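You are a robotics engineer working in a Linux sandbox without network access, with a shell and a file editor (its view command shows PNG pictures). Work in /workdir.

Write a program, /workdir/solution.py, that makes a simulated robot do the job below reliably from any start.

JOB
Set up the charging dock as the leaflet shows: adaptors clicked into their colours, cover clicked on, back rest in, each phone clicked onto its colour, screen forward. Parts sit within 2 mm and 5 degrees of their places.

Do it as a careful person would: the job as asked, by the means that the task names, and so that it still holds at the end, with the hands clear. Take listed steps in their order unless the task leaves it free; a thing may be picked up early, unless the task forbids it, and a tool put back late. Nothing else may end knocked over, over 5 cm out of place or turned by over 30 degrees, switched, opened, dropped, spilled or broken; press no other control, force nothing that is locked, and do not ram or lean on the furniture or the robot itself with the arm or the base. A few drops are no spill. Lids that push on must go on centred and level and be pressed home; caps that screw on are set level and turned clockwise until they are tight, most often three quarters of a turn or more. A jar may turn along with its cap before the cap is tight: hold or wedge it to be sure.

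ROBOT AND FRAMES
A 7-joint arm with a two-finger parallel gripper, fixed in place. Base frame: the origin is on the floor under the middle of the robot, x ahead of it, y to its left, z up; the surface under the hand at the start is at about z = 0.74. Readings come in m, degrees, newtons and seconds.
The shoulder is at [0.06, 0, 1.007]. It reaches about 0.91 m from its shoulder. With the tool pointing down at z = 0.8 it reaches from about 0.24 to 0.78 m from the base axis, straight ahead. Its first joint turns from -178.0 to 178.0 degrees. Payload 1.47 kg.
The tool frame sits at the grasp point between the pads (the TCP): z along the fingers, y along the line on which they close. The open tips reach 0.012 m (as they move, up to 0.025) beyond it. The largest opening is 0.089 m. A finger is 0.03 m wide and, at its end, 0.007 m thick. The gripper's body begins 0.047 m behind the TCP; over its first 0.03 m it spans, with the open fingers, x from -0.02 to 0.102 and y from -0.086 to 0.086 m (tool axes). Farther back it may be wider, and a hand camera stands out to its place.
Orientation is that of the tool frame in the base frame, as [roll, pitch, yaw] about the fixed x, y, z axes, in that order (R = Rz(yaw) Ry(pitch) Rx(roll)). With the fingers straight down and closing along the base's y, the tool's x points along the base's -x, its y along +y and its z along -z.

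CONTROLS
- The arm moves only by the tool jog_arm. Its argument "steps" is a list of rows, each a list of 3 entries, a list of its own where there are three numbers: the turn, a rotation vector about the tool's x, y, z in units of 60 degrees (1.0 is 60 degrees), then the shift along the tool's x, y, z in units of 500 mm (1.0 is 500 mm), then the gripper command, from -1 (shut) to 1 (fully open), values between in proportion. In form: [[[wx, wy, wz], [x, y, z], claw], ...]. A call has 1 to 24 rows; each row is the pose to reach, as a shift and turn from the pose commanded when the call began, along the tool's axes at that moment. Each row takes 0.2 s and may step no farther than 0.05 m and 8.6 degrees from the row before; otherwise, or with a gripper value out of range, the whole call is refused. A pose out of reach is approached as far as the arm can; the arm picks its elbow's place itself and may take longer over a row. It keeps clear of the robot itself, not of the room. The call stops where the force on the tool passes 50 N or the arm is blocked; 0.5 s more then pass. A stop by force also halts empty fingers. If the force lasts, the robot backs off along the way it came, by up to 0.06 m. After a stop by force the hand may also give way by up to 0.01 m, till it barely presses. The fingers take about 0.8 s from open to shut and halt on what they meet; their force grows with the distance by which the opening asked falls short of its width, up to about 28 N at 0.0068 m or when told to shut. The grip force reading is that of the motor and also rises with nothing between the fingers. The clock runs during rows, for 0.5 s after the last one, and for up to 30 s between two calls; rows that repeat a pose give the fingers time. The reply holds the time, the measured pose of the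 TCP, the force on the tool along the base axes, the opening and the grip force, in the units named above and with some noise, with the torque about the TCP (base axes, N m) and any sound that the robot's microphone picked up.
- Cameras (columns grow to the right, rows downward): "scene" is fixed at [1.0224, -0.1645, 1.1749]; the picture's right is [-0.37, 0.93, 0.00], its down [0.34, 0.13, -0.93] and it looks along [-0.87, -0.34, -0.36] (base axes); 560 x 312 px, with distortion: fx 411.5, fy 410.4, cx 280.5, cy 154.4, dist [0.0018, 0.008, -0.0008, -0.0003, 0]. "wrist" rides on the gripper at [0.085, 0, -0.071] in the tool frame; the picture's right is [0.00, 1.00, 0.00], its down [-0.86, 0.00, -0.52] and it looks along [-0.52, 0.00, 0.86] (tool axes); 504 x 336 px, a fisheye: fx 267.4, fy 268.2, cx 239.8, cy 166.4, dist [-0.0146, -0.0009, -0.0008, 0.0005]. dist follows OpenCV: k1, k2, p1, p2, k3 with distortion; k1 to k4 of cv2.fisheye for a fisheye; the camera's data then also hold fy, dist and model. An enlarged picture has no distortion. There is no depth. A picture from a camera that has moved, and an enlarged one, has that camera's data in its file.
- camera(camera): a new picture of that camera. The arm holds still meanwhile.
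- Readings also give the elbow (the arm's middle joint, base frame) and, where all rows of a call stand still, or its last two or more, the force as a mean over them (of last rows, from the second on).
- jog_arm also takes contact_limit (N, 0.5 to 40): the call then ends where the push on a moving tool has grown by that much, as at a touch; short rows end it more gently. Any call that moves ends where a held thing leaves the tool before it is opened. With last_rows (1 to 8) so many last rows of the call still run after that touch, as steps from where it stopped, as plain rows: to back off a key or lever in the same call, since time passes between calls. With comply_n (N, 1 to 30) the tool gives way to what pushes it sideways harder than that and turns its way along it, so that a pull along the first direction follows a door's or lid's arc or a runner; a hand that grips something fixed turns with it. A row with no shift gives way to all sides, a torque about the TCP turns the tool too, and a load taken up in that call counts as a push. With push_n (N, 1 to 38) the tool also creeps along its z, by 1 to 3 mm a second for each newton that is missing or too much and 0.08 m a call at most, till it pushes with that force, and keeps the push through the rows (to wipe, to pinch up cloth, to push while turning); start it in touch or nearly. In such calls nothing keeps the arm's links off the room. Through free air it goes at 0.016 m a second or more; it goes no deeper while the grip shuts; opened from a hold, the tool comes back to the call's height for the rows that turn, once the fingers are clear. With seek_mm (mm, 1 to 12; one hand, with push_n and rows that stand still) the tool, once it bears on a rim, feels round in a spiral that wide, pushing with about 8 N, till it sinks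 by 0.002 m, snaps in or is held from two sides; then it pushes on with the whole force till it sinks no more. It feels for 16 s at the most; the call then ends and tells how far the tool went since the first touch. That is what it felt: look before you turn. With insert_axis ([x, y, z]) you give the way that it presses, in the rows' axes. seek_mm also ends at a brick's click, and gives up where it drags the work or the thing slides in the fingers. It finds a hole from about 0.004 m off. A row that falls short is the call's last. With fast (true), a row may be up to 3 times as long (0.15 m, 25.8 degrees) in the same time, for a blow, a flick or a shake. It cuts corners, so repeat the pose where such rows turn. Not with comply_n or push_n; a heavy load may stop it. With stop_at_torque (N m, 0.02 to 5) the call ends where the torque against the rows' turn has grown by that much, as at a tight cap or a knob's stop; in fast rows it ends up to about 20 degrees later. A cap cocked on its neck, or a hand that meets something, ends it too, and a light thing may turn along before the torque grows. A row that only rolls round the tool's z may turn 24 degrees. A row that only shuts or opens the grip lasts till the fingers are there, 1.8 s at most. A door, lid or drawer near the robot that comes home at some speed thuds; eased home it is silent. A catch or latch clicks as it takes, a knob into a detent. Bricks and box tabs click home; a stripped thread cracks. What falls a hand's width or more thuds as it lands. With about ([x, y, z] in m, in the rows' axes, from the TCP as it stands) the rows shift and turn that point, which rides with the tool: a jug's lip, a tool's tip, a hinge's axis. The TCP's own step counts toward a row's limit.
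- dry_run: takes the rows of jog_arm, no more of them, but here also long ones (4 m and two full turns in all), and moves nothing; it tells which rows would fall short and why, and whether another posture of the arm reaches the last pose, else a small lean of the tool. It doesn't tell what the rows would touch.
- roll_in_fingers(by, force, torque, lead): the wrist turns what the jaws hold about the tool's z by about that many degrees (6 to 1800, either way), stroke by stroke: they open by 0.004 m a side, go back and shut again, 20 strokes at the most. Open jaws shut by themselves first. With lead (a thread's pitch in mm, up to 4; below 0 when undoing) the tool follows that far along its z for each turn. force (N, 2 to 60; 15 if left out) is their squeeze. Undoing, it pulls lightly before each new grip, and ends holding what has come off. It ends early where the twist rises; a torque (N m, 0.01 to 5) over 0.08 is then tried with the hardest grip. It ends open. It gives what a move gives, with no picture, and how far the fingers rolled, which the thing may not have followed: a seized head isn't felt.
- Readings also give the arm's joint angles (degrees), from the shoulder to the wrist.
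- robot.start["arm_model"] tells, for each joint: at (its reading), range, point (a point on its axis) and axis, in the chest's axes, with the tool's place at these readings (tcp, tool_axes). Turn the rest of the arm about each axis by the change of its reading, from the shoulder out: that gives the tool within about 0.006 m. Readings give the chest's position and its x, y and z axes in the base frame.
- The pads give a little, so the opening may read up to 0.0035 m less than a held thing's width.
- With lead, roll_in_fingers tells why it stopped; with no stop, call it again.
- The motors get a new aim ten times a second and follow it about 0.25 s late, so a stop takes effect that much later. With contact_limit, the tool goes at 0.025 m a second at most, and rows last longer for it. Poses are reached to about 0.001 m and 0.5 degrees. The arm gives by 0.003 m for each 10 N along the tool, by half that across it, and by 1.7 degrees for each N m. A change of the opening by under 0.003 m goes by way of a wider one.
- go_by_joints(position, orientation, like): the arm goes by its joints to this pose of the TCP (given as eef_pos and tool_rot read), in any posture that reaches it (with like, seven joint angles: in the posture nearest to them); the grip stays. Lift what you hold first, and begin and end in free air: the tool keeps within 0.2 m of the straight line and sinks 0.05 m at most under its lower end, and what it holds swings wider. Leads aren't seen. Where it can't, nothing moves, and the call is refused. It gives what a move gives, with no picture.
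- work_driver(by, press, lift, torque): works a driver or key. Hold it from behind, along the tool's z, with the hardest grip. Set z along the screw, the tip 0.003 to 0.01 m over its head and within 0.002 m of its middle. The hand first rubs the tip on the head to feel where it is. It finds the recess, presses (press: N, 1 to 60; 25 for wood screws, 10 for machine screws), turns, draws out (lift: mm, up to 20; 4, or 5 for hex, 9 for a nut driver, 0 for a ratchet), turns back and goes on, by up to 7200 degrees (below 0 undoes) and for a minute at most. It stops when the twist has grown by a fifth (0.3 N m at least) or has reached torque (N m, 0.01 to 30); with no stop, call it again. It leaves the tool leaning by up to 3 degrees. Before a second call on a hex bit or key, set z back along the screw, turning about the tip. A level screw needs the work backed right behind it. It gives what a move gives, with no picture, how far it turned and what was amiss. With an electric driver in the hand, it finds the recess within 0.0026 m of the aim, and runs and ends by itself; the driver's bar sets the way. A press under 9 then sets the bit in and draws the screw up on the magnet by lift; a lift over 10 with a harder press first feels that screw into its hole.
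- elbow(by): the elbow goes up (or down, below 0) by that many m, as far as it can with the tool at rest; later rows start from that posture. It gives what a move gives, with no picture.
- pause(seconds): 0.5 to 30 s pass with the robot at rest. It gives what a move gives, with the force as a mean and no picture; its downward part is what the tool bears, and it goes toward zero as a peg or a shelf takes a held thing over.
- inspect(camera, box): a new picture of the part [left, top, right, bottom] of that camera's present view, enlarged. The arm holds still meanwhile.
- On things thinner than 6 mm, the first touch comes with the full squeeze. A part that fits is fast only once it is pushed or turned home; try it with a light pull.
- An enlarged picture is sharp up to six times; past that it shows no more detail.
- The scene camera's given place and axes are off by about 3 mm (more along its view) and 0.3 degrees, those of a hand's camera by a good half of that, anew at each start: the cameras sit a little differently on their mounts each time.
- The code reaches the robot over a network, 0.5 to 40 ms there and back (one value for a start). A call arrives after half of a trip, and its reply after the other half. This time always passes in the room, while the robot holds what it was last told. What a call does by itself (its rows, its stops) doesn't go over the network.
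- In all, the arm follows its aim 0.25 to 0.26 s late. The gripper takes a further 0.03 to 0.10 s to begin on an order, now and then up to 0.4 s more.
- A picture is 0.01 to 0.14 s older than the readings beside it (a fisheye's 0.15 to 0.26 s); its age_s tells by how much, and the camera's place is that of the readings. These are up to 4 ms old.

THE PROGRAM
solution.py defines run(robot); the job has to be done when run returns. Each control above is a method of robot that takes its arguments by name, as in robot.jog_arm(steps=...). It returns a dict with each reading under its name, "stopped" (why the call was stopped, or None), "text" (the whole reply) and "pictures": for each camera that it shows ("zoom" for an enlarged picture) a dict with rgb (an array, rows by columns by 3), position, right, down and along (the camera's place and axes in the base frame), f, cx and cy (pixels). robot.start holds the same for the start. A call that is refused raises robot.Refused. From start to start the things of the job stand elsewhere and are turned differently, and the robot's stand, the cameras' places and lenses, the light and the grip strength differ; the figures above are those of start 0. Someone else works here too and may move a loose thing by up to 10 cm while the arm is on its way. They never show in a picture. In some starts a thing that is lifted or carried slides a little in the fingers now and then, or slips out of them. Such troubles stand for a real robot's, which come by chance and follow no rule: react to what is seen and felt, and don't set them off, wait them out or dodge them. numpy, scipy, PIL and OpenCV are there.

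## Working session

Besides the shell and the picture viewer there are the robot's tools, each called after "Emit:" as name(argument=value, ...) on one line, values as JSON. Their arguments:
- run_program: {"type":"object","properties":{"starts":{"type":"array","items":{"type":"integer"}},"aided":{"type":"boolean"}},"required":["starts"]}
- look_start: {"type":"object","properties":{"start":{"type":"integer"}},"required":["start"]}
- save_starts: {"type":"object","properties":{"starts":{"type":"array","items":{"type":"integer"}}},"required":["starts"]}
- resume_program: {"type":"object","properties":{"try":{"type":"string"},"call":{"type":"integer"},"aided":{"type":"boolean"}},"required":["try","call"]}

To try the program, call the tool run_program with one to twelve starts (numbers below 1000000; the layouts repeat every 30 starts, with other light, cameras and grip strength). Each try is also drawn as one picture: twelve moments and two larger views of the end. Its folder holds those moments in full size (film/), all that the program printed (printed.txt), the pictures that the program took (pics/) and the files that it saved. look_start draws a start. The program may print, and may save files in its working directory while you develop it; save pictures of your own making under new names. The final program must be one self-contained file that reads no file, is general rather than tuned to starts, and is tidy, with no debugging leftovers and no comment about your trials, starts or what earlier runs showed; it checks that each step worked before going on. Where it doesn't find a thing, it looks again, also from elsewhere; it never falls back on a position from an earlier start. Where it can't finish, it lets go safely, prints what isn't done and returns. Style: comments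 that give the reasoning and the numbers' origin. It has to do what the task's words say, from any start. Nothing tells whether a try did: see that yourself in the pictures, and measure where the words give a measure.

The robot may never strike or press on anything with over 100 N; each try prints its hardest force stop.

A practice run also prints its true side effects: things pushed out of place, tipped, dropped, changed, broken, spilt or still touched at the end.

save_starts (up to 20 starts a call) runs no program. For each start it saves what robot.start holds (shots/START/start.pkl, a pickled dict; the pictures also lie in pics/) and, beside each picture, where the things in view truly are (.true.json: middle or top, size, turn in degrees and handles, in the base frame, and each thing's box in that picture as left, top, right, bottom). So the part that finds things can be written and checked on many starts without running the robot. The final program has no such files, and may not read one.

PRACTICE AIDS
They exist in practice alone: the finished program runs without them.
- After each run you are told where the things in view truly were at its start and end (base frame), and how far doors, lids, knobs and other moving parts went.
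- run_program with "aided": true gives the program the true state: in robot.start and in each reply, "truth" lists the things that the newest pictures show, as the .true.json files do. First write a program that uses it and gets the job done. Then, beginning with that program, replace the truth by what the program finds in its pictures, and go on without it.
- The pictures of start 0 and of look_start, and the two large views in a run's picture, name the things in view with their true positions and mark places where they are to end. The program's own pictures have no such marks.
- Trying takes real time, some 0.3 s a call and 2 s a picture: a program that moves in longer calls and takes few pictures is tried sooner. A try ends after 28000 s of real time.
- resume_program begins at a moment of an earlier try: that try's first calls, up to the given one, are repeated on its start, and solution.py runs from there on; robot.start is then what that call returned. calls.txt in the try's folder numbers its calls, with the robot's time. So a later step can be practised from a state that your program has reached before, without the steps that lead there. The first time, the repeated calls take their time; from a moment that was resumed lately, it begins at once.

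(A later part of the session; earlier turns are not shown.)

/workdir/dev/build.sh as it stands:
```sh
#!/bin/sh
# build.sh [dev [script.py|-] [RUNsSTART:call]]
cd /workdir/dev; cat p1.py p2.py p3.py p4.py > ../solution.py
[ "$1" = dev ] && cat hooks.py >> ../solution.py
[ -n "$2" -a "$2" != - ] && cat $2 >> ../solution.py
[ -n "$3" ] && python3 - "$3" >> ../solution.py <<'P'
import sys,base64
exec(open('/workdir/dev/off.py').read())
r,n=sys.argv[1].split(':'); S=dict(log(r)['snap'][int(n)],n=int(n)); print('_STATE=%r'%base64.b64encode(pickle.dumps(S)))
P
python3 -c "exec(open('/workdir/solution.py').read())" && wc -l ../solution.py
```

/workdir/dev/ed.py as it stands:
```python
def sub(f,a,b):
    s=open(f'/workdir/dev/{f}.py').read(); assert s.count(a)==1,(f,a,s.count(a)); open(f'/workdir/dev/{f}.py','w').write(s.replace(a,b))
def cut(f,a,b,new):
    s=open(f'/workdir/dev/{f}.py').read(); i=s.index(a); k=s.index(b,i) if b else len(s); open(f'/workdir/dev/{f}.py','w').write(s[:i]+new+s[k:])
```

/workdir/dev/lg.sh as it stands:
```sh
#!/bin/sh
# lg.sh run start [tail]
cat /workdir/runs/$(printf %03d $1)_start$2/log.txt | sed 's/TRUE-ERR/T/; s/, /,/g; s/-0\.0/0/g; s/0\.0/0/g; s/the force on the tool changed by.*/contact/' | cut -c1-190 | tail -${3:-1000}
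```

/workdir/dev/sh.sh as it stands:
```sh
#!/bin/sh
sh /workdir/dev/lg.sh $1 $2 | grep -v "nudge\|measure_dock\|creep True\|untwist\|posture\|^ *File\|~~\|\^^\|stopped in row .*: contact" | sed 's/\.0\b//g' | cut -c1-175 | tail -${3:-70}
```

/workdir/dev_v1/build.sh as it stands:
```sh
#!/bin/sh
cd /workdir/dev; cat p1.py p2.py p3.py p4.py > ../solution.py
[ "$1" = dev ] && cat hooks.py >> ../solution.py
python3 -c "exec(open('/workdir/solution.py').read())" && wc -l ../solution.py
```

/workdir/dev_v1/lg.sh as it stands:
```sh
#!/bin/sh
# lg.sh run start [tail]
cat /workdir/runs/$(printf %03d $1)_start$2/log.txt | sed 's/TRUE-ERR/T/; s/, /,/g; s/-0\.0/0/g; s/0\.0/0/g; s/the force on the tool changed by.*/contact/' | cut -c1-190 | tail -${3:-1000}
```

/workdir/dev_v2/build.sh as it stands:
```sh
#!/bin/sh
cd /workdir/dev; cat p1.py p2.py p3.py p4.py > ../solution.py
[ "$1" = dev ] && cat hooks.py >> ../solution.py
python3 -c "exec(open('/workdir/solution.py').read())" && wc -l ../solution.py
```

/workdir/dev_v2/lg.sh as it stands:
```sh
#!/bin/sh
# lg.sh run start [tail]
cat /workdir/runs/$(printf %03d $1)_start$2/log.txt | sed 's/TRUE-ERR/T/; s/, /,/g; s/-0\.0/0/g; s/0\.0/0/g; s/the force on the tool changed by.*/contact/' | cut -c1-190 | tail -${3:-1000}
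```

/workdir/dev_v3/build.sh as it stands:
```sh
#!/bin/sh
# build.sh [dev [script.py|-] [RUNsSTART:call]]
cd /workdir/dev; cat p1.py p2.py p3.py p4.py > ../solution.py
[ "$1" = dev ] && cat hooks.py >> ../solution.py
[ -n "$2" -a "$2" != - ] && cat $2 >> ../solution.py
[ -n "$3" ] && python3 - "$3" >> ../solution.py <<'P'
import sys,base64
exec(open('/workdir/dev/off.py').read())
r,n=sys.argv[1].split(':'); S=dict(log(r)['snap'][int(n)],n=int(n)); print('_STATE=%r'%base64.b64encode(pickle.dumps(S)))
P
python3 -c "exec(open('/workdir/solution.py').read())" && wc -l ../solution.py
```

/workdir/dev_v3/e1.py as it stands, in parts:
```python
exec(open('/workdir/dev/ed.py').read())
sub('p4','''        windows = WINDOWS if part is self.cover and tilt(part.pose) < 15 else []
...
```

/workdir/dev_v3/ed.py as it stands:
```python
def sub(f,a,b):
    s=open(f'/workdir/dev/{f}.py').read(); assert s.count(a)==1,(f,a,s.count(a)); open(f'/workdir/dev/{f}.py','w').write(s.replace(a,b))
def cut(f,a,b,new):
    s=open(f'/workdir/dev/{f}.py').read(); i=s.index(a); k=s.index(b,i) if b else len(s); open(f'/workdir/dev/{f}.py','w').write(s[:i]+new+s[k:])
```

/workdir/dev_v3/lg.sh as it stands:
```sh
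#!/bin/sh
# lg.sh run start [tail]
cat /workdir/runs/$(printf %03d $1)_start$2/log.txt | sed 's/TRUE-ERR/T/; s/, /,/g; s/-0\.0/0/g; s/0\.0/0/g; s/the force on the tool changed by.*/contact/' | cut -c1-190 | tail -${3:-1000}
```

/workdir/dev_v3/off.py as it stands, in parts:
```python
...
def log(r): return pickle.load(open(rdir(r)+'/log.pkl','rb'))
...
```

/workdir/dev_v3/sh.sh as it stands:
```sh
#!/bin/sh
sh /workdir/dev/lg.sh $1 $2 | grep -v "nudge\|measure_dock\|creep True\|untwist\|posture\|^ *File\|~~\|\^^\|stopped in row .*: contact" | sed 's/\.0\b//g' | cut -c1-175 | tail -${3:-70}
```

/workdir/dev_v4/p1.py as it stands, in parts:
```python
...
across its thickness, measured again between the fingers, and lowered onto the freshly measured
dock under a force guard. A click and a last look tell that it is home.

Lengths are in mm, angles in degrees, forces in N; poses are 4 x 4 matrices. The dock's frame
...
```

Emit:
resume_program(try="051_start26", call=352, aided=true)

```text
start 26: the program ran to its end; ended at 573 s after 125 calls; force stops 0; side effects: none; picture: runs/052_start26/film.png
truly, at the start (base frame, m): white back rest middle [0.696, 0.3, 0.784], turned -90.0 degrees; red adaptor middle [0.648, 0.515, 0.766], turned -90.0 degrees; green adaptor middle [0.528, 0.515, 0.766], turned -90.0 degrees; blue adaptor middle [0.588, 0.515, 0.766], turned -90.0 degrees; dark dock cover middle [0.393, 0.251, 0.747], turned 80.0 degrees; red cased phone middle [0.666, 0.031, 0.812], turned -90.0 degrees; green cased phone middle [0.51, 0.105, 0.812], turned -90.0 degrees; blue cased phone middle [0.588, 0.068, 0.812], turned -90.0 degrees; white charging dock middle [0.598, 0.3, 0.76], turned -90.0 degrees; grey work board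 middle [0.588, 0.3, 0.755], turned -90.0 degrees
truly, at the end (base frame, m): white back rest middle [0.606, 0.3, 0.81], turned -90.0 degrees; dark dock cover middle [0.596, 0.3, 0.779], turned -90.0 degrees; red cased phone middle [0.598, 0.378, 0.847], turned -90.0 degrees; green cased phone middle [0.598, 0.3, 0.847], turned -90.0 degrees; blue cased phone middle [0.598, 0.222, 0.847], turned -90.0 degrees; white charging dock middle [0.598, 0.3, 0.76], turned -90.0 degrees; grey work board middle [0.588, 0.3, 0.755], turned -90.0 degrees; dock leaflet middle [0.858, 0.361, 0.873], turned -92.0 degrees
green phone, attempt 1: it was not held well
lean 0.6
calls 477 real 701
```

```bash
cd /workdir; sh dev/sh.sh 52 26 40; sh dev/build.sh dev - 51s18:405
```

```text
[354] PLACE green phone w 10.2
  [357] hold green phone 0.32 of 14 [0,0,0,0,0,4,0,22,23,4,32,31,32,30] best [0.5,0,-35.9,0,0,0] used [0,0,0,0,0,0] T [-13.4,0.8,33.6] tilt 20 vs 0
[357] SETDOWN w 10.2
green phone,attempt 1: it was not held well
[392] LOCATED green phone views [372,379,386,392] [210.8,-89.1,46.3,0.1,19.9,0.1] shares [0.67,0.67,0.67,0.67] T [-0.1,-0.4,0.1] tilt 20 vs 20 2s
[392] PICK green phone [210.8,-89.1,46.3,0.1,19.9,0.1] tips [0,0,19] w 10.6 26.6 polar [456,9,860,-81,0,20]
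  [398] measure green phone share 0.94 d [0.3,-0.1,0,-0.1,0,0] T [0.2,-0.5,-0.1] tilt 20 vs 20
[405] PLACE green phone w 10.7
  [408] hold green phone 0.88 of 14 [87,38,36,37,41,35,23,13,12,9,7,5,3,1] best [0.2,-0.1,-0.2,0.1,0.4,0] used [0,0,0,0,0,0] T [0.1,-0.3,-0.1] tilt 20 vs 20
  [416] hold green phone 0.80 of 14 [80,38,0,0,0,0,0,0,0,0,0,0,0,0] best [-0.1,-0.1,-0.1,0.1,0.3,0.1] used [0,0,0,0,0,0] T [0.3,0.3,-0.5,0.1,-0.1,0.3] tilt 0
[432] PICK red phone [269.2,67.8,40.1,0,0,0] tips [0,0,19] w 10.6 26.6 polar [608,3,856,-87,0,0]
  [437] measure red phone share 0.89 d [0.3,-1,0,0,0,0.1] T [-0.1,-0.1,-0.2,0,0,0.3] tilt 0
[446] PLACE red phone w 10.6
  [449] hold red phone 0.89 of 14 [89,38,37,0,0,0,0,0,0,0,0,0,0,0] best [0.2,-0.2,0,0,0.3,0.1] used [0,0,0,0,0,0] T [0.2,0,-0.1,0.2,0,0.3] tilt 0
  [457] hold red phone 0.81 of 14 [81,36,0,0,0,0,0,0,0,0,0,0,0,0] best [-0.1,-0.1,0.1,0,0.1,0.1] used [0,0,0,0,0,0] T [0.7,0.2,0.2,0.1,0,0.2] tilt 0
    [467] heard: snap
[476] lean 0.6 T [-0.6,0.2,-0.3,0,0,0.3] tilt 0
lean 0.6
calls 477 real 701
1694 ../solution.py
```

Emit:
resume_program(try="051_start18", call=405, aided=true)

```text
start 18: the program ran to its end; ended at 685 s after 147 calls; force stops 0; side effects: none; picture: runs/053_start18/film.png
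truly, at the start (base frame, m): white back rest middle [0.25, -0.646, 0.784], turned 180.0 degrees; red adaptor middle [0.465, -0.598, 0.766], turned -180.0 degrees; green adaptor middle [0.465, -0.478, 0.766], turned 180.0 degrees; blue adaptor middle [0.465, -0.538, 0.766], turned -180.0 degrees; dark dock cover middle [0.199, -0.315, 0.747], turned 23.0 degrees; red cased phone middle [-0.019, -0.616, 0.812], turned -180.0 degrees; green cased phone middle [0.055, -0.46, 0.812], turned -180.0 degrees; blue cased phone middle [0.018, -0.538, 0.812], turned -180.0 degrees; white charging dock middle [0.25, -0.548, 0.76], turned 180.0 degrees; grey work board middle [0.25, -0.538, 0.755], turned 180.0 degrees; dock leaflet middle [0.262, -0.82, 0.873], turned 179.0 degrees
truly, at the end (base frame, m): white back rest middle [0.25, -0.556, 0.81], turned -180.0 degrees; dark dock cover middle [0.25, -0.546, 0.779], turned -180.0 degrees; red cased phone middle [0.328, -0.548, 0.847], turned 180.0 degrees; green cased phone middle [0.25, -0.548, 0.847], turned 180.0 degrees; blue cased phone middle [0.172, -0.548, 0.847], turned 180.0 degrees; white charging dock middle [0.25, -0.548, 0.76], turned -180.0 degrees; grey work board middle [0.25, -0.538, 0.755], turned -180.0 degrees; dock leaflet middle [0.262, -0.82, 0.873], turned 179.0 degrees
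slide white back rest [0.0, 0.0, -4.6, 0.0, 3.9, 0.0] TRUE-ERR [0.5, 0.2, 0.8, 0.1, 3.9, -0.2] tilt 5
slide green phone [0.0, 0.0, -4.3, 0.0, -0.0, 0.0] TRUE-ERR [0.4, -0.3, 0.4, 0.0, -0.0, 0.1] tilt 0
lean 0.9
calls 552 real 677
```

```bash
cd /workdir; sh dev/lg.sh 53 18 | head -24
```

```text
[407] PLACE white back rest w 4.1
  [410] hold white back rest 0.90 of 196 [0,0,0,0,0,0,0,0,0,0,0,0,0,0] best [-0.5,-0.4,-4.9,0.1,3.9,-0.2] used [0,0,-4.6,0,3.9,0] T [0.5,0.2,0.8,0.1,3.9,-0.2] tilt 5
slide white back rest [0,0,-4.6,0,3.9,0] T [0.5,0.2,0.8,0.1,3.9,-0.2] tilt 5
  [415] hold white back rest 0.92 of 14 [91,96,85,75,49,0,0,0,0,0,0,0,0,0] best [-0.1,-0.4,-2.7,0.1,0.6,-0.2] used [0,0,0,0,0,0] T [0.2,-0.4,1.0,-0.2,0.1,-0.3] tilt 1
  [416] measure_dock dock share 1.00 d [-0.1,0,0,0,0,0] T [-0.1,-0.5,0.1,0,0,-0.2] tilt 0
    [424] creep True [-0.3,0.3,0.1] [-0.1,0.1,0]
    [425] nudge [0,0,0] off [0,-0.5,15.1,0.1,0,0] F [-0.3,1.3,0]
    [426] stopped in row 9: contact
    [427] nudge [0,0,-2.5] off [0.1,0,1.9,0.4,-0.5,0] F [-0.7,2.4,2.6]
    [428] nudge [0,0,-2.5] off [-0.3,0.4,0.4,0.3,-0.6,0] F [-0.2,0.4,4.8]
    [429] nudge [0,0,0.4] off [-0.3,0.4,0.4,0.3,-0.6,0] F [-0.4,0.7,4.6]
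[432] PICK blue phone [232.2,-8.8,40,0.5,0,0.7] tips [0,0,19.0] w 10.6 26.6 polar [539.0,-95.0,856.0,-95.0,0,0]
  [436] measure blue phone share 0.93 d [0.1,-0.1,0,-0.3,0,-0.6] T [0.5,0,0.1,0.2,0,-0.2] tilt 0
    [442] creep True [-0.2,0,0.2] [-0.1,0.3,-0.1]
[443] PLACE blue phone w 10.9
  [446] hold blue phone 0.72 of 14 [72,38,37,0,0,0,0,0,0,0,0,38,40,40] best [-0.1,-0.3,-0.1,0.1,0.2,-0.1] used [0,0,0,0,0,0] T [0.4,0.3,0.2,0.3,0,-0.1] tilt 0
  [452] hold blue phone 0.84 of 14 [83,36,37,0,0,0,0,0,0,0,0,0,0,0] best [-0.5,-0.2,0.1,0.1,0.2,0] used [0,0,0,0,0,0] T [0.7,0,0.2,-0.2,-0.1,-0.1] tilt 0
  [453] measure_dock dock share 1.00 d [0.3,1.0,0,0,0,0] T [0.2,0.5,0.1,0,0,-0.2] tilt 0
    [462] creep True [0.3,0.3,0.2] [0.2,-0.1,-0.1]
    [463] nudge [0,0,0] off [0.2,0.2,9.3,-0.2,-0.1,0.1] F [0,0,-1.2]
    [464] heard: snap stopped in row 6: contact
    [465] nudge [-0.2,0.6,-2.5] off [0.5,0,0.2,-0.2,-0.1,0.1] F [1.1,-3.9,2.3]
    [466] nudge [0,0.9,-2.5] off [0.5,0,0.2,-0.2,-0.1,0.1] F [1.1,-3.8,6.2]
    [467] nudge [0,0,1.5] off [0.4,0,0.2,-0.2,-0.1,0.1] F [0.7,-2.6,4.6]
```

```bash
cd /workdir; cat > /tmp/e.py <<'E'
exec(open('/workdir/dev/ed.py').read())
sub('p1','''dock under a force guard. A click and a last look tell that it is home.
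''','''dock under a force guard. The click of its latch tells that it is home; the back rest has none,
so its depth is felt and its lean is looked at. A part that is moved or dropped is looked for,
set right if need be, and taken again.
''')
E
python3 /tmp/e.py; sh dev/build.sh dev
```

```text
1695 ../solution.py
```

Emit:
run_program(starts=[28,29,35,38,39,40,43,44,45,46,47,48], aided=true)

```text
start 28: the program ran to its end; ended at 621 s after 496 calls; force stops 0; side effects: none; picture: runs/054_start28/film.png
truly, at the start (base frame, m): white back rest middle [0.3, -0.646, 0.784], turned -180.0 degrees; red adaptor middle [0.515, -0.598, 0.766], turned -180.0 degrees; green adaptor middle [0.515, -0.478, 0.766], turned 180.0 degrees; blue adaptor middle [0.515, -0.538, 0.766], turned -180.0 degrees; dark dock cover middle [0.178, -0.388, 0.753], turned -16.0 degrees; red cased phone middle [0.031, -0.616, 0.812], turned -180.0 degrees; green cased phone middle [0.105, -0.46, 0.812], turned -180.0 degrees; blue cased phone middle [0.068, -0.538, 0.812], turned -180.0 degrees; white charging dock middle [0.3, -0.548, 0.76], turned -180.0 degrees; grey work board middle [0.3, -0.538, 0.755], turned -180.0 degrees
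truly, at the end (base frame, m): white back rest middle [0.299, -0.556, 0.81], turned -180.0 degrees; dark dock cover middle [0.3, -0.546, 0.779], turned -180.0 degrees; red cased phone middle [0.378, -0.548, 0.847], turned -180.0 degrees; green cased phone middle [0.3, -0.548, 0.847], turned -180.0 degrees; blue cased phone middle [0.222, -0.548, 0.847], turned -180.0 degrees; white charging dock middle [0.3, -0.548, 0.76], turned -180.0 degrees; grey work board middle [0.3, -0.538, 0.755], turned -180.0 degrees; dock leaflet middle [0.328, -0.811, 0.873], turned -179.0 degrees
red adaptor, attempt 1: it is not between the fingers
dark cover, attempt 1: it is not between the fingers
blue phone, attempt 1: it did not go home
slide green phone [0.0, 0.0, -3.5, 0.0, 0.0, 0.0] TRUE-ERR [0.4, -0.2, 0.1, 0.1, -0.1, 0.3] tilt 0
lean -0.2
calls 496 real 855

start 29: the program ran to its end; ended at 590 s after 481 calls; force stops 0; side effects: none; picture: runs/054_start29/film.png
truly, at the start (base frame, m): white back rest middle [0.696, 0.25, 0.784], turned -90.0 degrees; red adaptor middle [0.648, 0.465, 0.766], turned -90.0 degrees; green adaptor middle [0.528, 0.465, 0.766], turned -90.0 degrees; blue adaptor middle [0.588, 0.465, 0.766], turned -90.0 degrees; dark dock cover middle [0.417, 0.287, 0.753], turned -48.0 degrees; red cased phone middle [0.666, -0.019, 0.812], turned -90.0 degrees; green cased phone middle [0.51, 0.055, 0.812], turned -90.0 degrees; blue cased phone middle [0.588, 0.018, 0.812], turned -90.0 degrees; white charging dock middle [0.598, 0.25, 0.76], turned -90.0 degrees; grey work board middle [0.588, 0.25, 0.755], turned -90.0 degrees; dock leaflet middle [0.839, 0.277, 0.873], turned -89.0 degrees
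truly, at the end (base frame, m): white back rest middle [0.606, 0.251, 0.81], turned -90.0 degrees; dark dock cover middle [0.596, 0.25, 0.779], turned -90.0 degrees; red cased phone middle [0.598, 0.328, 0.847], turned -90.0 degrees; green cased phone middle [0.598, 0.25, 0.847], turned -90.0 degrees; blue cased phone middle [0.598, 0.172, 0.847], turned -90.0 degrees; white charging dock middle [0.598, 0.25, 0.76], turned -90.0 degrees; grey work board middle [0.588, 0.25, 0.755], turned -90.0 degrees; dock leaflet middle [0.839, 0.277, 0.873], turned -89.0 degrees
SLIP dark cover from [-36.0, -180.8] hand at [-10.1, -212.8, 22.5] call 194
   now at [-23.6, -199.7, -19.3, -0.0, 0.0, 42.1] 3
dark cover, attempt 1: the arm was stopped on its way
white back rest, attempt 1: it is not between the fingers
lean 0.8
calls 481 real 822

start 35: the program ran to its end; ended at 463 s after 368 calls; force stops 0; side effects: none; picture: runs/054_start35/film.png
truly, at the start (base frame, m): white back rest middle [0.696, 0.05, 0.784], turned -90.0 degrees; red adaptor middle [0.648, 0.265, 0.766], turned -90.0 degrees; green adaptor middle [0.528, 0.265, 0.766], turned -90.0 degrees; blue adaptor middle [0.588, 0.265, 0.766], turned -90.0 degrees; dark dock cover middle [0.588, 0.348, 0.755], turned -167.0 degrees; red cased phone middle [0.666, -0.219, 0.812], turned -90.0 degrees; green cased phone middle [0.51, -0.145, 0.812], turned -90.0 degrees; blue cased phone middle [0.588, -0.182, 0.812], turned -90.0 degrees; white charging dock middle [0.598, 0.05, 0.76], turned -90.0 degrees; grey work board middle [0.588, 0.05, 0.755], turned -90.0 degrees
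truly, at the end (base frame, m): white back rest middle [0.606, 0.05, 0.81], turned -90.0 degrees; dark dock cover middle [0.596, 0.05, 0.779], turned -90.0 degrees; red cased phone middle [0.598, 0.128, 0.847], turned -90.0 degrees; green cased phone middle [0.598, 0.05, 0.847], turned -90.0 degrees; blue cased phone middle [0.598, -0.028, 0.847], turned -90.0 degrees; white charging dock middle [0.598, 0.05, 0.76], turned -90.0 degrees; grey work board middle [0.588, 0.05, 0.755], turned -90.0 degrees; dock leaflet middle [0.853, 0.096, 0.873], turned -93.0 degrees
lean 0.6
calls 368 real 643

start 38: the program ran to its end; ended at 508 s after 399 calls; force stops 0; side effects: none; picture: runs/054_start38/film.png
truly, at the start (base frame, m): white back rest middle [0.2, -0.646, 0.784], turned 180.0 degrees; red adaptor middle [0.415, -0.598, 0.766], turned -180.0 degrees; green adaptor middle [0.415, -0.478, 0.766], turned 180.0 degrees; blue adaptor middle [0.415, -0.538, 0.766], turned -180.0 degrees; dark dock cover middle [0.002, -0.407, 0.755], turned -3.0 degrees; red cased phone middle [-0.069, -0.616, 0.812], turned -180.0 degrees; green cased phone middle [0.005, -0.46, 0.812], turned -180.0 degrees; blue cased phone middle [-0.032, -0.538, 0.812], turned -180.0 degrees; white charging dock middle [0.2, -0.548, 0.76], turned 180.0 degrees; grey work board middle [0.2, -0.538, 0.755], turned 180.0 degrees
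truly, at the end (base frame, m): white back rest middle [0.201, -0.556, 0.81], turned -180.0 degrees; dark dock cover middle [0.2, -0.546, 0.779], turned -180.0 degrees; red cased phone middle [0.278, -0.548, 0.847], turned -180.0 degrees; green cased phone middle [0.2, -0.548, 0.847], turned -180.0 degrees; blue cased phone middle [0.122, -0.548, 0.847], turned 180.0 degrees; white charging dock middle [0.2, -0.548, 0.76], turned -180.0 degrees; grey work board middle [0.2, -0.538, 0.755], turned -180.0 degrees; dock leaflet middle [0.167, -0.803, 0.873], turned -178.0 degrees
lean 3.5
white back rest, attempt 1: it leant back
lean 3.5
white back rest, attempt 2: it leant back
lean 0.8
calls 399 real 665

start 39: the program ran to its end; ended at 1408 s after 1089 calls; force stops 0; side effects: none; picture: runs/054_start39/film.png
truly, at the start (base frame, m): white back rest middle [0.696, 0.25, 0.784], turned -90.0 degrees; red adaptor middle [0.648, 0.465, 0.766], turned -90.0 degrees; green adaptor middle [0.528, 0.465, 0.766], turned -90.0 degrees; blue adaptor middle [0.588, 0.465, 0.766], turned -90.0 degrees; dark dock cover middle [0.414, 0.253, 0.753], turned -172.0 degrees; red cased phone middle [0.666, -0.019, 0.812], turned -90.0 degrees; green cased phone middle [0.51, 0.055, 0.812], turned -90.0 degrees; blue cased phone middle [0.588, 0.018, 0.812], turned -90.0 degrees
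truly, at the end (base frame, m): white back rest middle [0.653, 0.209, 0.768], turned -90.0 degrees; red adaptor middle [0.598, 0.329, 0.777], turned -90.0 degrees; green adaptor middle [0.598, 0.251, 0.777], turned -90.0 degrees; blue adaptor middle [0.598, 0.173, 0.777], turned -90.0 degrees; dark dock cover middle [0.596, 0.25, 0.779], turned -90.0 degrees; red cased phone middle [0.666, -0.019, 0.812], turned -90.0 degrees; green cased phone middle [0.51, 0.055, 0.812], turned -90.0 degrees; blue cased phone middle [0.588, 0.018, 0.812], turned -90.0 degrees; white charging dock middle [0.598, 0.25, 0.76], turned -90.0 degrees; grey work board middle [0.588, 0.25, 0.755], turned -90.0 degrees; dock leaflet middle [0.856, 0.314, 0.873], turned -94.0 degrees
white back rest, attempt 7: it is not to be seen
white back rest, attempt 8: it is not to be seen
white back rest, attempt 9: it is not to be seen
white back rest, attempt 10: it is not to be seen
white back rest, attempt 11: it is not to be seen
white back rest, attempt 12: it is not to be seen
white back rest, attempt 13: it is not to be seen
white back rest, attempt 14: it is not to be seen
white back rest, attempt 15: it is not to be seen
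Gave up. white back rest: no success in 15 attempts
Not fitted: white back rest, blue phone, green phone, red phone
calls 1089 real 1593

start 40: the program ran to its end; ended at 578 s after 467 calls; force stops 0; side effects: none; picture: runs/054_start40/film.png
truly, at the start (base frame, m): white back rest middle [0.3, -0.646, 0.784], turned -180.0 degrees; red adaptor middle [0.515, -0.598, 0.766], turned -180.0 degrees; green adaptor middle [0.515, -0.478, 0.766], turned 180.0 degrees; blue adaptor middle [0.515, -0.538, 0.766], turned -180.0 degrees; dark dock cover middle [0.257, -0.397, 0.754], turned -143.0 degrees; red cased phone middle [0.031, -0.616, 0.812], turned -180.0 degrees; green cased phone middle [0.105, -0.46, 0.812], turned -180.0 degrees; blue cased phone middle [0.068, -0.538, 0.812], turned -180.0 degrees; white charging dock middle [0.3, -0.548, 0.76], turned -180.0 degrees
truly, at the end (base frame, m): white back rest middle [0.299, -0.556, 0.81], turned 180.0 degrees; dark dock cover middle [0.3, -0.546, 0.779], turned -180.0 degrees; red cased phone middle [0.378, -0.548, 0.847], turned 180.0 degrees; green cased phone middle [0.3, -0.548, 0.847], turned -180.0 degrees; blue cased phone middle [0.222, -0.548, 0.847], turned 180.0 degrees; white charging dock middle [0.3, -0.548, 0.76], turned 180.0 degrees; grey work board middle [0.3, -0.538, 0.755], turned 180.0 degrees; dock leaflet middle [0.299, -0.803, 0.873], turned -179.0 degrees
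white back rest, attempt 1: it is not between the fingers
slide white back rest [0.0, -0.0, -4.7, 0.0, 0.0, -0.0] TRUE-ERR [-0.3, -0.6, -3.6, -0.1, 0.0, -0.3] tilt 0
slide green phone [-0.0, -0.0, -31.6, 0.0, -0.0, 0.0] TRUE-ERR [-1.5, -0.1, 2.9, 0.1, 0.0, -0.2] tilt 2
SLIP green phone from [194.6, -87.3] hand at [195.3, -88.5, 88.2] call 348
   now at [194.9, -87.7, 39.0, 0.0, -0.0, 0.1] 0
green phone, attempt 1: the arm was stopped on its way
lean 0.4
calls 467 real 766

start 43: the program ran to its end; ended at 457 s after 373 calls; force stops 0; side effects: none; picture: runs/054_start43/film.png
truly, at the start (base frame, m): white back rest middle [0.3, -0.646, 0.784], turned 180.0 degrees; red adaptor middle [0.515, -0.598, 0.766], turned -180.0 degrees; green adaptor middle [0.515, -0.478, 0.766], turned 180.0 degrees; blue adaptor middle [0.515, -0.538, 0.766], turned -180.0 degrees; dark dock cover middle [0.316, -0.406, 0.755], turned 7.0 degrees; red cased phone middle [0.031, -0.616, 0.812], turned -180.0 degrees; green cased phone middle [0.105, -0.46, 0.812], turned -180.0 degrees; blue cased phone middle [0.068, -0.538, 0.812], turned -180.0 degrees
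truly, at the end (base frame, m): white back rest middle [0.3, -0.556, 0.81], turned -180.0 degrees; dark dock cover middle [0.3, -0.546, 0.779], turned -180.0 degrees; red cased phone middle [0.378, -0.548, 0.847], turned 180.0 degrees; green cased phone middle [0.3, -0.548, 0.847], turned -180.0 degrees; blue cased phone middle [0.222, -0.548, 0.847], turned 180.0 degrees; white charging dock middle [0.3, -0.548, 0.76], turned -180.0 degrees; grey work board middle [0.3, -0.538, 0.755], turned -180.0 degrees; dock leaflet middle [0.355, -0.82, 0.873], turned -179.0 degrees
slide red phone [0.0, 0.0, -4.4, 0.0, -0.0, 0.0] TRUE-ERR [-0.5, -0.1, 1.1, -0.1, -0.2, 0.3] tilt 0
lean 1.4
calls 373 real 629

start 44: the program ran to its end; ended at 564 s after 434 calls; force stops 0; side effects: none; picture: runs/054_start44/film.png
truly, at the start (base frame, m): white back rest middle [0.696, 0.2, 0.784], turned -90.0 degrees; red adaptor middle [0.648, 0.415, 0.766], turned -90.0 degrees; green adaptor middle [0.528, 0.415, 0.766], turned -90.0 degrees; blue adaptor middle [0.588, 0.415, 0.766], turned -90.0 degrees; dark dock cover middle [0.496, 0.2, 0.755], turned -90.0 degrees; red cased phone middle [0.666, -0.069, 0.812], turned -90.0 degrees; green cased phone middle [0.51, 0.005, 0.812], turned -90.0 degrees; blue cased phone middle [0.588, -0.032, 0.812], turned -90.0 degrees; white charging dock middle [0.598, 0.2, 0.76], turned -90.0 degrees; grey work board middle [0.588, 0.2, 0.755], turned -90.0 degrees
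truly, at the end (base frame, m): white back rest middle [0.606, 0.199, 0.81], turned -90.0 degrees; dark dock cover middle [0.596, 0.2, 0.779], turned -90.0 degrees; red cased phone middle [0.598, 0.278, 0.847], turned -90.0 degrees; green cased phone middle [0.598, 0.2, 0.847], turned -90.0 degrees; blue cased phone middle [0.598, 0.122, 0.847], turned -90.0 degrees; white charging dock middle [0.598, 0.2, 0.76], turned -90.0 degrees; grey work board middle [0.588, 0.2, 0.755], turned -90.0 degrees; dock leaflet middle [0.839, 0.197, 0.873], turned -90.0 degrees
dark cover, attempt 1: it is not where it was
dark cover, attempt 2: it first had to be set right
lean 1.2
calls 434 real 747

start 45: the program ran to its end; ended at 463 s after 368 calls; force stops 0; side effects: none; picture: runs/054_start45/film.png
truly, at the start (base frame, m): white back rest middle [0.3, -0.646, 0.784], turned 180.0 degrees; red adaptor middle [0.515, -0.598, 0.766], turned 180.0 degrees; green adaptor middle [0.515, -0.478, 0.766], turned 180.0 degrees; blue adaptor middle [0.515, -0.538, 0.766], turned 180.0 degrees; dark dock cover middle [0.311, -0.332, 0.751], turned -31.0 degrees; red cased phone middle [0.031, -0.616, 0.812], turned 180.0 degrees; green cased phone middle [0.105, -0.46, 0.812], turned 180.0 degrees; blue cased phone middle [0.068, -0.538, 0.812], turned 180.0 degrees; yellow spares carton middle [-0.172, -0.867, 0.815], turned -176.0 degrees; white spares carton middle [-0.165, -0.87, 0.785], turned 177.0 degrees; white charging dock middle [0.3, -0.548, 0.76], turned 180.0 degrees; teal spares carton middle [-0.17, -0.868, 0.755], turned -178.0 degrees; grey work board middle [0.3, -0.538, 0.755], turned 180.0 degrees
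truly, at the end (base frame, m): white back rest middle [0.301, -0.557, 0.81], turned 180.0 degrees; dark dock cover middle [0.3, -0.546, 0.779], turned 180.0 degrees; red cased phone middle [0.378, -0.548, 0.847], turned -180.0 degrees; green cased phone middle [0.3, -0.548, 0.847], turned 180.0 degrees; blue cased phone middle [0.222, -0.548, 0.847], turned -180.0 degrees; white charging dock middle [0.3, -0.548, 0.76], turned 180.0 degrees; grey work board middle [0.3, -0.538, 0.755], turned 180.0 degrees; dock leaflet middle [0.384, -0.814, 0.873], turned -179.0 degrees
lean 0.4
calls 368 real 611

start 46: the program ran to its end; ended at 441 s after 360 calls; force stops 0; side effects: none; picture: runs/054_start46/film.png
truly, at the start (base frame, m): white back rest middle [0.25, -0.646, 0.784], turned 180.0 degrees; red adaptor middle [0.465, -0.598, 0.766], turned -180.0 degrees; green adaptor middle [0.465, -0.478, 0.766], turned 180.0 degrees; blue adaptor middle [0.465, -0.538, 0.766], turned -180.0 degrees; dark dock cover middle [0.221, -0.371, 0.753], turned 125.0 degrees; red cased phone middle [-0.019, -0.616, 0.812], turned -180.0 degrees; green cased phone middle [0.055, -0.46, 0.812], turned -180.0 degrees; blue cased phone middle [0.018, -0.538, 0.812], turned -180.0 degrees; white charging dock middle [0.25, -0.548, 0.76], turned 180.0 degrees; grey work board middle [0.25, -0.538, 0.755], turned 180.0 degrees
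truly, at the end (base frame, m): white back rest middle [0.25, -0.557, 0.81], turned -180.0 degrees; dark dock cover middle [0.25, -0.546, 0.779], turned -180.0 degrees; red cased phone middle [0.328, -0.548, 0.847], turned 180.0 degrees; green cased phone middle [0.25, -0.548, 0.847], turned -180.0 degrees; blue cased phone middle [0.172, -0.548, 0.847], turned -180.0 degrees; white charging dock middle [0.25, -0.548, 0.76], turned 180.0 degrees; grey work board middle [0.25, -0.538, 0.755], turned 180.0 degrees; dock leaflet middle [0.288, -0.799, 0.873], turned 176.0 degrees
lean 0.5
calls 360 real 615

start 47: the program ran to its end; ended at 482 s after 380 calls; force stops 0; side effects: none; picture: runs/054_start47/film.png
truly, at the start (base frame, m): white back rest middle [0.746, 0.2, 0.784], turned -90.0 degrees; red adaptor middle [0.698, 0.415, 0.766], turned -90.0 degrees; green adaptor middle [0.578, 0.415, 0.766], turned -90.0 degrees; blue adaptor middle [0.638, 0.415, 0.766], turned -90.0 degrees; dark dock cover middle [0.419, 0.253, 0.747], turned 66.0 degrees; red cased phone middle [0.716, -0.069, 0.812], turned -90.0 degrees; green cased phone middle [0.56, 0.005, 0.812], turned -90.0 degrees; blue cased phone middle [0.638, -0.032, 0.812], turned -90.0 degrees; white charging dock middle [0.648, 0.2, 0.76], turned -90.0 degrees; grey work board middle [0.638, 0.2, 0.755], turned -90.0 degrees
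truly, at the end (base frame, m): white back rest middle [0.656, 0.199, 0.81], turned -90.0 degrees; dark dock cover middle [0.646, 0.2, 0.779], turned -90.0 degrees; red cased phone middle [0.648, 0.278, 0.847], turned -90.0 degrees; green cased phone middle [0.648, 0.2, 0.847], turned -90.0 degrees; blue cased phone middle [0.648, 0.122, 0.847], turned -90.0 degrees; white charging dock middle [0.648, 0.2, 0.76], turned -90.0 degrees; grey work board middle [0.638, 0.2, 0.755], turned -90.0 degrees; dock leaflet middle [0.9, 0.109, 0.873], turned -87.0 degrees
slide green phone [-0.0, 0.0, -6.5, 0.0, 0.0, 0.0] TRUE-ERR [-0.7, -0.2, 0.1, -0.0, -0.0, -0.1] tilt 0
lean 0.9
calls 380 real 636

start 48: the program ran to its end; ended at 461 s after 375 calls; force stops 0; side effects: none; picture: runs/054_start48/film.png
truly, at the start (base frame, m): white back rest middle [0.25, -0.646, 0.784], turned 180.0 degrees; red adaptor middle [0.465, -0.598, 0.766], turned -180.0 degrees; green adaptor middle [0.465, -0.478, 0.766], turned 180.0 degrees; blue adaptor middle [0.465, -0.538, 0.766], turned -180.0 degrees; dark dock cover middle [0.199, -0.315, 0.747], turned 23.0 degrees; red cased phone middle [-0.019, -0.616, 0.812], turned -180.0 degrees; green cased phone middle [0.055, -0.46, 0.812], turned -180.0 degrees; blue cased phone middle [0.018, -0.538, 0.812], turned -180.0 degrees; white charging dock middle [0.25, -0.548, 0.76], turned 180.0 degrees; grey work board middle [0.25, -0.538, 0.755], turned 180.0 degrees
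truly, at the end (base frame, m): white back rest middle [0.251, -0.556, 0.81], turned 180.0 degrees; dark dock cover middle [0.25, -0.546, 0.779], turned 180.0 degrees; red cased phone middle [0.328, -0.548, 0.847], turned -180.0 degrees; green cased phone middle [0.25, -0.548, 0.847], turned 180.0 degrees; blue cased phone middle [0.172, -0.548, 0.847], turned -180.0 degrees; white charging dock middle [0.25, -0.548, 0.76], turned -180.0 degrees; grey work board middle [0.25, -0.538, 0.755], turned -180.0 degrees; dock leaflet middle [0.262, -0.82, 0.873], turned 179.0 degrees
lean 0.4
calls 375 real 615
```

```bash
cd /workdir; for s in 29 39 40; do echo == $s; sh dev/sh.sh 54 $s 1000 | grep -A12 "PICK white back" | head -24; done
```

```text
== 29
[264] PICK white back rest [0.2,98.6,12,0.1,-0.1,0] tips [-32,0,-4] w 4 20 polar [696,24,805,-66,0,0]
  [271] measure white back rest share 1.00 d [-0.4,-0.3,0,0,0,0] T [-0.2,-0.1,-0.6,0.1,-0.1,-0.1] tilt 0
[280] PLACE white back rest w 4.1
white back rest,attempt 1: it is not between the fingers
[313] LOCATED white back rest views [295,300,306,313] None shares [05,05,05,05]  1s
[313] LOCATED white back rest views [295,300,306] None shares [04,04,04,04]  1s
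[313] LOCATED white back rest views [295,300,313] None shares [05,05,05,05]  1s
[313] LOCATED white back rest views [295,306,313] None shares [04,04,04,04]  1s
[313] LOCATED white back rest views [300,306,313] None shares [03,03,03,03]  0s
[313] LOCATED white back rest views [295,300] None shares [04,04,04,04]  0s
[313] LOCATED white back rest views [295,306] None shares [09,09,09,09]  1s
[313] LOCATED white back rest views [295,313] None shares [05,05,05,05]  0s
[313] LOCATED white back rest views [300,306] None shares [04,04,04,04]  0s
--
[319] PICK white back rest [-2.7,101.6,12.1,-0.1,-0.1,0] tips [-32,0,-4] w 4 20 polar [700,24,805,-66,0,0]
  [324] measure white back rest share 0.50 d [0.3,-0.4,0,0,0,0] T [0.7,1.9,-0.6,-0.1,-0.1,-0.1] tilt 3
[331] PLACE white back rest w 3.8
  [334] hold white back rest 0.86 of 14 [85,83,53,45,37,38,37,36,37,32,28,27,21,17] best [-1,-0.2,0.3,-0.1,0.3,-0.1] used [0,0,0,0,0,0] T [1.1,0.5,-1,0,0.2,0] tilt 0
  [339] hold white back rest 0.90 of 14 [90,87,64,59,48,41,37,30,24,18,14,6,2,2] best [-0.9,-0.1,0.6,0.1,0.5,0] used [0,0,0,0,0,0] T [1.4,0.1,-0.4,0,0.2,0] tilt 0
[355] PICK blue phone [232.2,-8.8,40,0.6,0,0.7] tips [0,0,19] w 10.6 26.6 polar [528,2,856,-89,-1,0]
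  [359] measure blue phone share 0.94 d [-0.2,0,0,-0.3,0,-0.4] T [0,0.5,-0.7,0.2,0,0.1] tilt 0
[366] PLACE blue phone w 10.4
  [369] hold blue phone 0.80 of 14 [80,36,36,0,0,0,0,0,0,0,40,40,35,0] best [0,-0.1,0.4,-0.2,0.2,0] used [0,0,0,0,0,0] T [0.8,-0.1,-1.1,0.2,0,0.1] tilt 0
  [375] hold blue phone 0.85 of 14 [85,36,32,0,0,0,0,0,0,0,0,0,0,0] best [-0.2,-0.1,0.4,-0.2,0.2,-0.1] used [0,0,0,0,0,0] T [0,0.4,-0.6,-0.3,0.3,-0.4] tilt 1
== 39
[205] PICK white back rest [-0.5,97.5,12,0.1,0,0] tips [-32,0,-4] w 4 20 polar [695,24,805,-66,0,0]
  [212] measure white back rest share 1.00 d [0.5,1.1,0,0,0,-0.1] T [0,0.3,-0.4,0.1,0,-0.2] tilt 0
[219] PLACE white back rest w 4
  [222] hold white back rest 0.88 of 14 [88,87,59,45,45,45,45,44,44,46,46,0,0,0] best [-0.3,0.1,-0.1,-0.2,0,-0.3] used [0,0,0,0,0,0] T [0.1,0.1,-0.8,0.1,0,-0.3] tilt 0
    [223] stopped in row 4: the held thing left the tool; the commanded pose is now the measured one
SLIP white back rest from [0.1,98.6] hand at [-0.2,62.8,66.2] call 223
   now at [-0.9,55.4,-3.6,0,0,0.1] 58
white back rest,attempt 1: the arm was stopped on its way
[254] LOCATED white back rest views [235,241,247,254] None shares [0.21,0.21,0.2,0.2]  2s
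[254] LOCATED white back rest views [235,241,247] None shares [06,06,06,06]  1s
[254] LOCATED white back rest views [235,241,254] None shares [0.16,0.16,0.16,0.16]  1s
[254] LOCATED white back rest views [235,247,254] [-1,54.8,-3.2,-122.2,0.2,-0.1] shares [0.86,0.86,0.85,0.85] T [-0.1,-0.5,0.4] tilt 58 vs 122 1s
white back rest,attempt 2: there was no free grip
== 40
[196] PICK white back rest [-0.7,97.5,12,0.1,0,0] tips [-32,0,-4] w 4 20 polar [701,-67,806,-67,0,0]
  [203] measure white back rest share 1.00 d [-0.1,0.5,0,0,0,0] T [-0.3,0,1,0.1,0,-0.1] tilt 0
[210] PLACE white back rest w 4.2
white back rest,attempt 1: it is not between the fingers
[245] LOCATED white back rest views [225,230,237,245] None shares [05,05,05,05]  1s
[245] LOCATED white back rest views [225,230,237] None shares [07,07,07,07]  1s
[245] LOCATED white back rest views [225,230,245] None shares [04,04,04,04]  1s
[245] LOCATED white back rest views [225,237,245] None shares [05,05,05,05]  0s
[245] LOCATED white back rest views [230,237,245] None shares [06,06,06,06]  0s
[245] LOCATED white back rest views [225,230] None shares [09,09,09,09]  0s
[245] LOCATED white back rest views [225,237] None shares [06,06,06,06]  0s
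[245] LOCATED white back rest views [225,245] None shares [03,03,03,03]  0s
[245] LOCATED white back rest views [230,237] None shares [04,04,04,04]  0s
--
[252] PICK white back rest [-1.6,100.3,12,-0.1,-0.1,0] tips [-32,0,-4] w 4 20 polar [704,-67,806,-67,0,0]
  [257] measure white back rest share 0.80 d [-0.4,-0.2,0,0,0,0.3] T [-0.6,1.1,1,-0.1,-0.1,0.1] tilt 2
[266] PLACE white back rest w 4.3
  [269] hold white back rest 0.76 of 14 [75,81,83,55,57,54,44,44,0,0,0,0,0,0] best [0,0,-4,0.1,0.3,0] used [0,0,0,0,0,0] T [-0.3,-0.6,0.8,0,0,0.2] tilt 0
  [273] hold white back rest 0.97 of 14 [86,96,96,66,0,0,0,0,0,0,0,0,0,0] best [0,-0.1,-5,0.1,0.3,0] used [0,0,-4.7,0,0,0] T [-0.3,-0.6,-3.6,-0.1,0,-0.3] tilt 0
slide white back rest [0,0,-4.7,0,0,0] T [-0.3,-0.6,-3.6,-0.1,0,-0.3] tilt 0
[293] PICK blue phone [232.3,-9.5,40,0.5,0,0.8] tips [0,0,19] w 10.6 26.6 polar [538,-89,857,-90,-1,0]
  [297] measure blue phone share 0.91 d [-0.6,0.2,0,-0.4,0,-0.6] T [-0.1,0.3,0.9,0.1,0,0] tilt 0
[307] PLACE blue phone w 10.6
  [310] hold blue phone 0.96 of 14 [95,38,37,0,0,0,0,0,0,0,38,40,40,0] best [0.1,-0.2,0,-0.2,0.2,0] used [0,0,0,0,0,0] T [-0.6,0.5,0.9,0.4,0,0] tilt 0
```

```bash
cd /workdir; cat dev/looks.py; python3 -c "
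exec(open('dev/off.py').read())
print([l['n'] for l in log('54s39')['looks']][:70])"
```

```text
exec(open('/workdir/dev/off.py').read())
r=sys.argv[1]; a,b=int(sys.argv[2]),int(sys.argv[3])
ns=[l['n'] for l in log(r)['looks'] if a<=l['n']<=b]; ims=[]
for n,v in zip(ns,views_of(r,ns)):
    im=v.rgb[...,::-1].astype(np.uint8).copy(); cv2.putText(im,str(n),(5,22),0,0.8,(0,255,255),2); ims.append(im)
mont(ims,int(sys.argv[4]) if sys.argv[4:] else 4,'/workdir/dev/b.png',float(sys.argv[5]) if sys.argv[5:] else 0.7); print(ns)
[1, 7, 8, 11, 15, 19, 23, 24, 25, 26, 27, 28, 29, 30, 34, 35, 36, 42, 47, 61, 66, 67, 89, 100, 107, 108, 131, 143, 149, 150, 174, 185, 191, 192, 212, 222, 224, 229, 230, 234, 235, 240, 241, 246, 247, 253, 254, 270, 271, 275, 276, 280, 281, 286, 287, 293, 294, 299, 304, 309, 310, 314, 320, 321, 327, 331, 334, 335, 339, 340]
```

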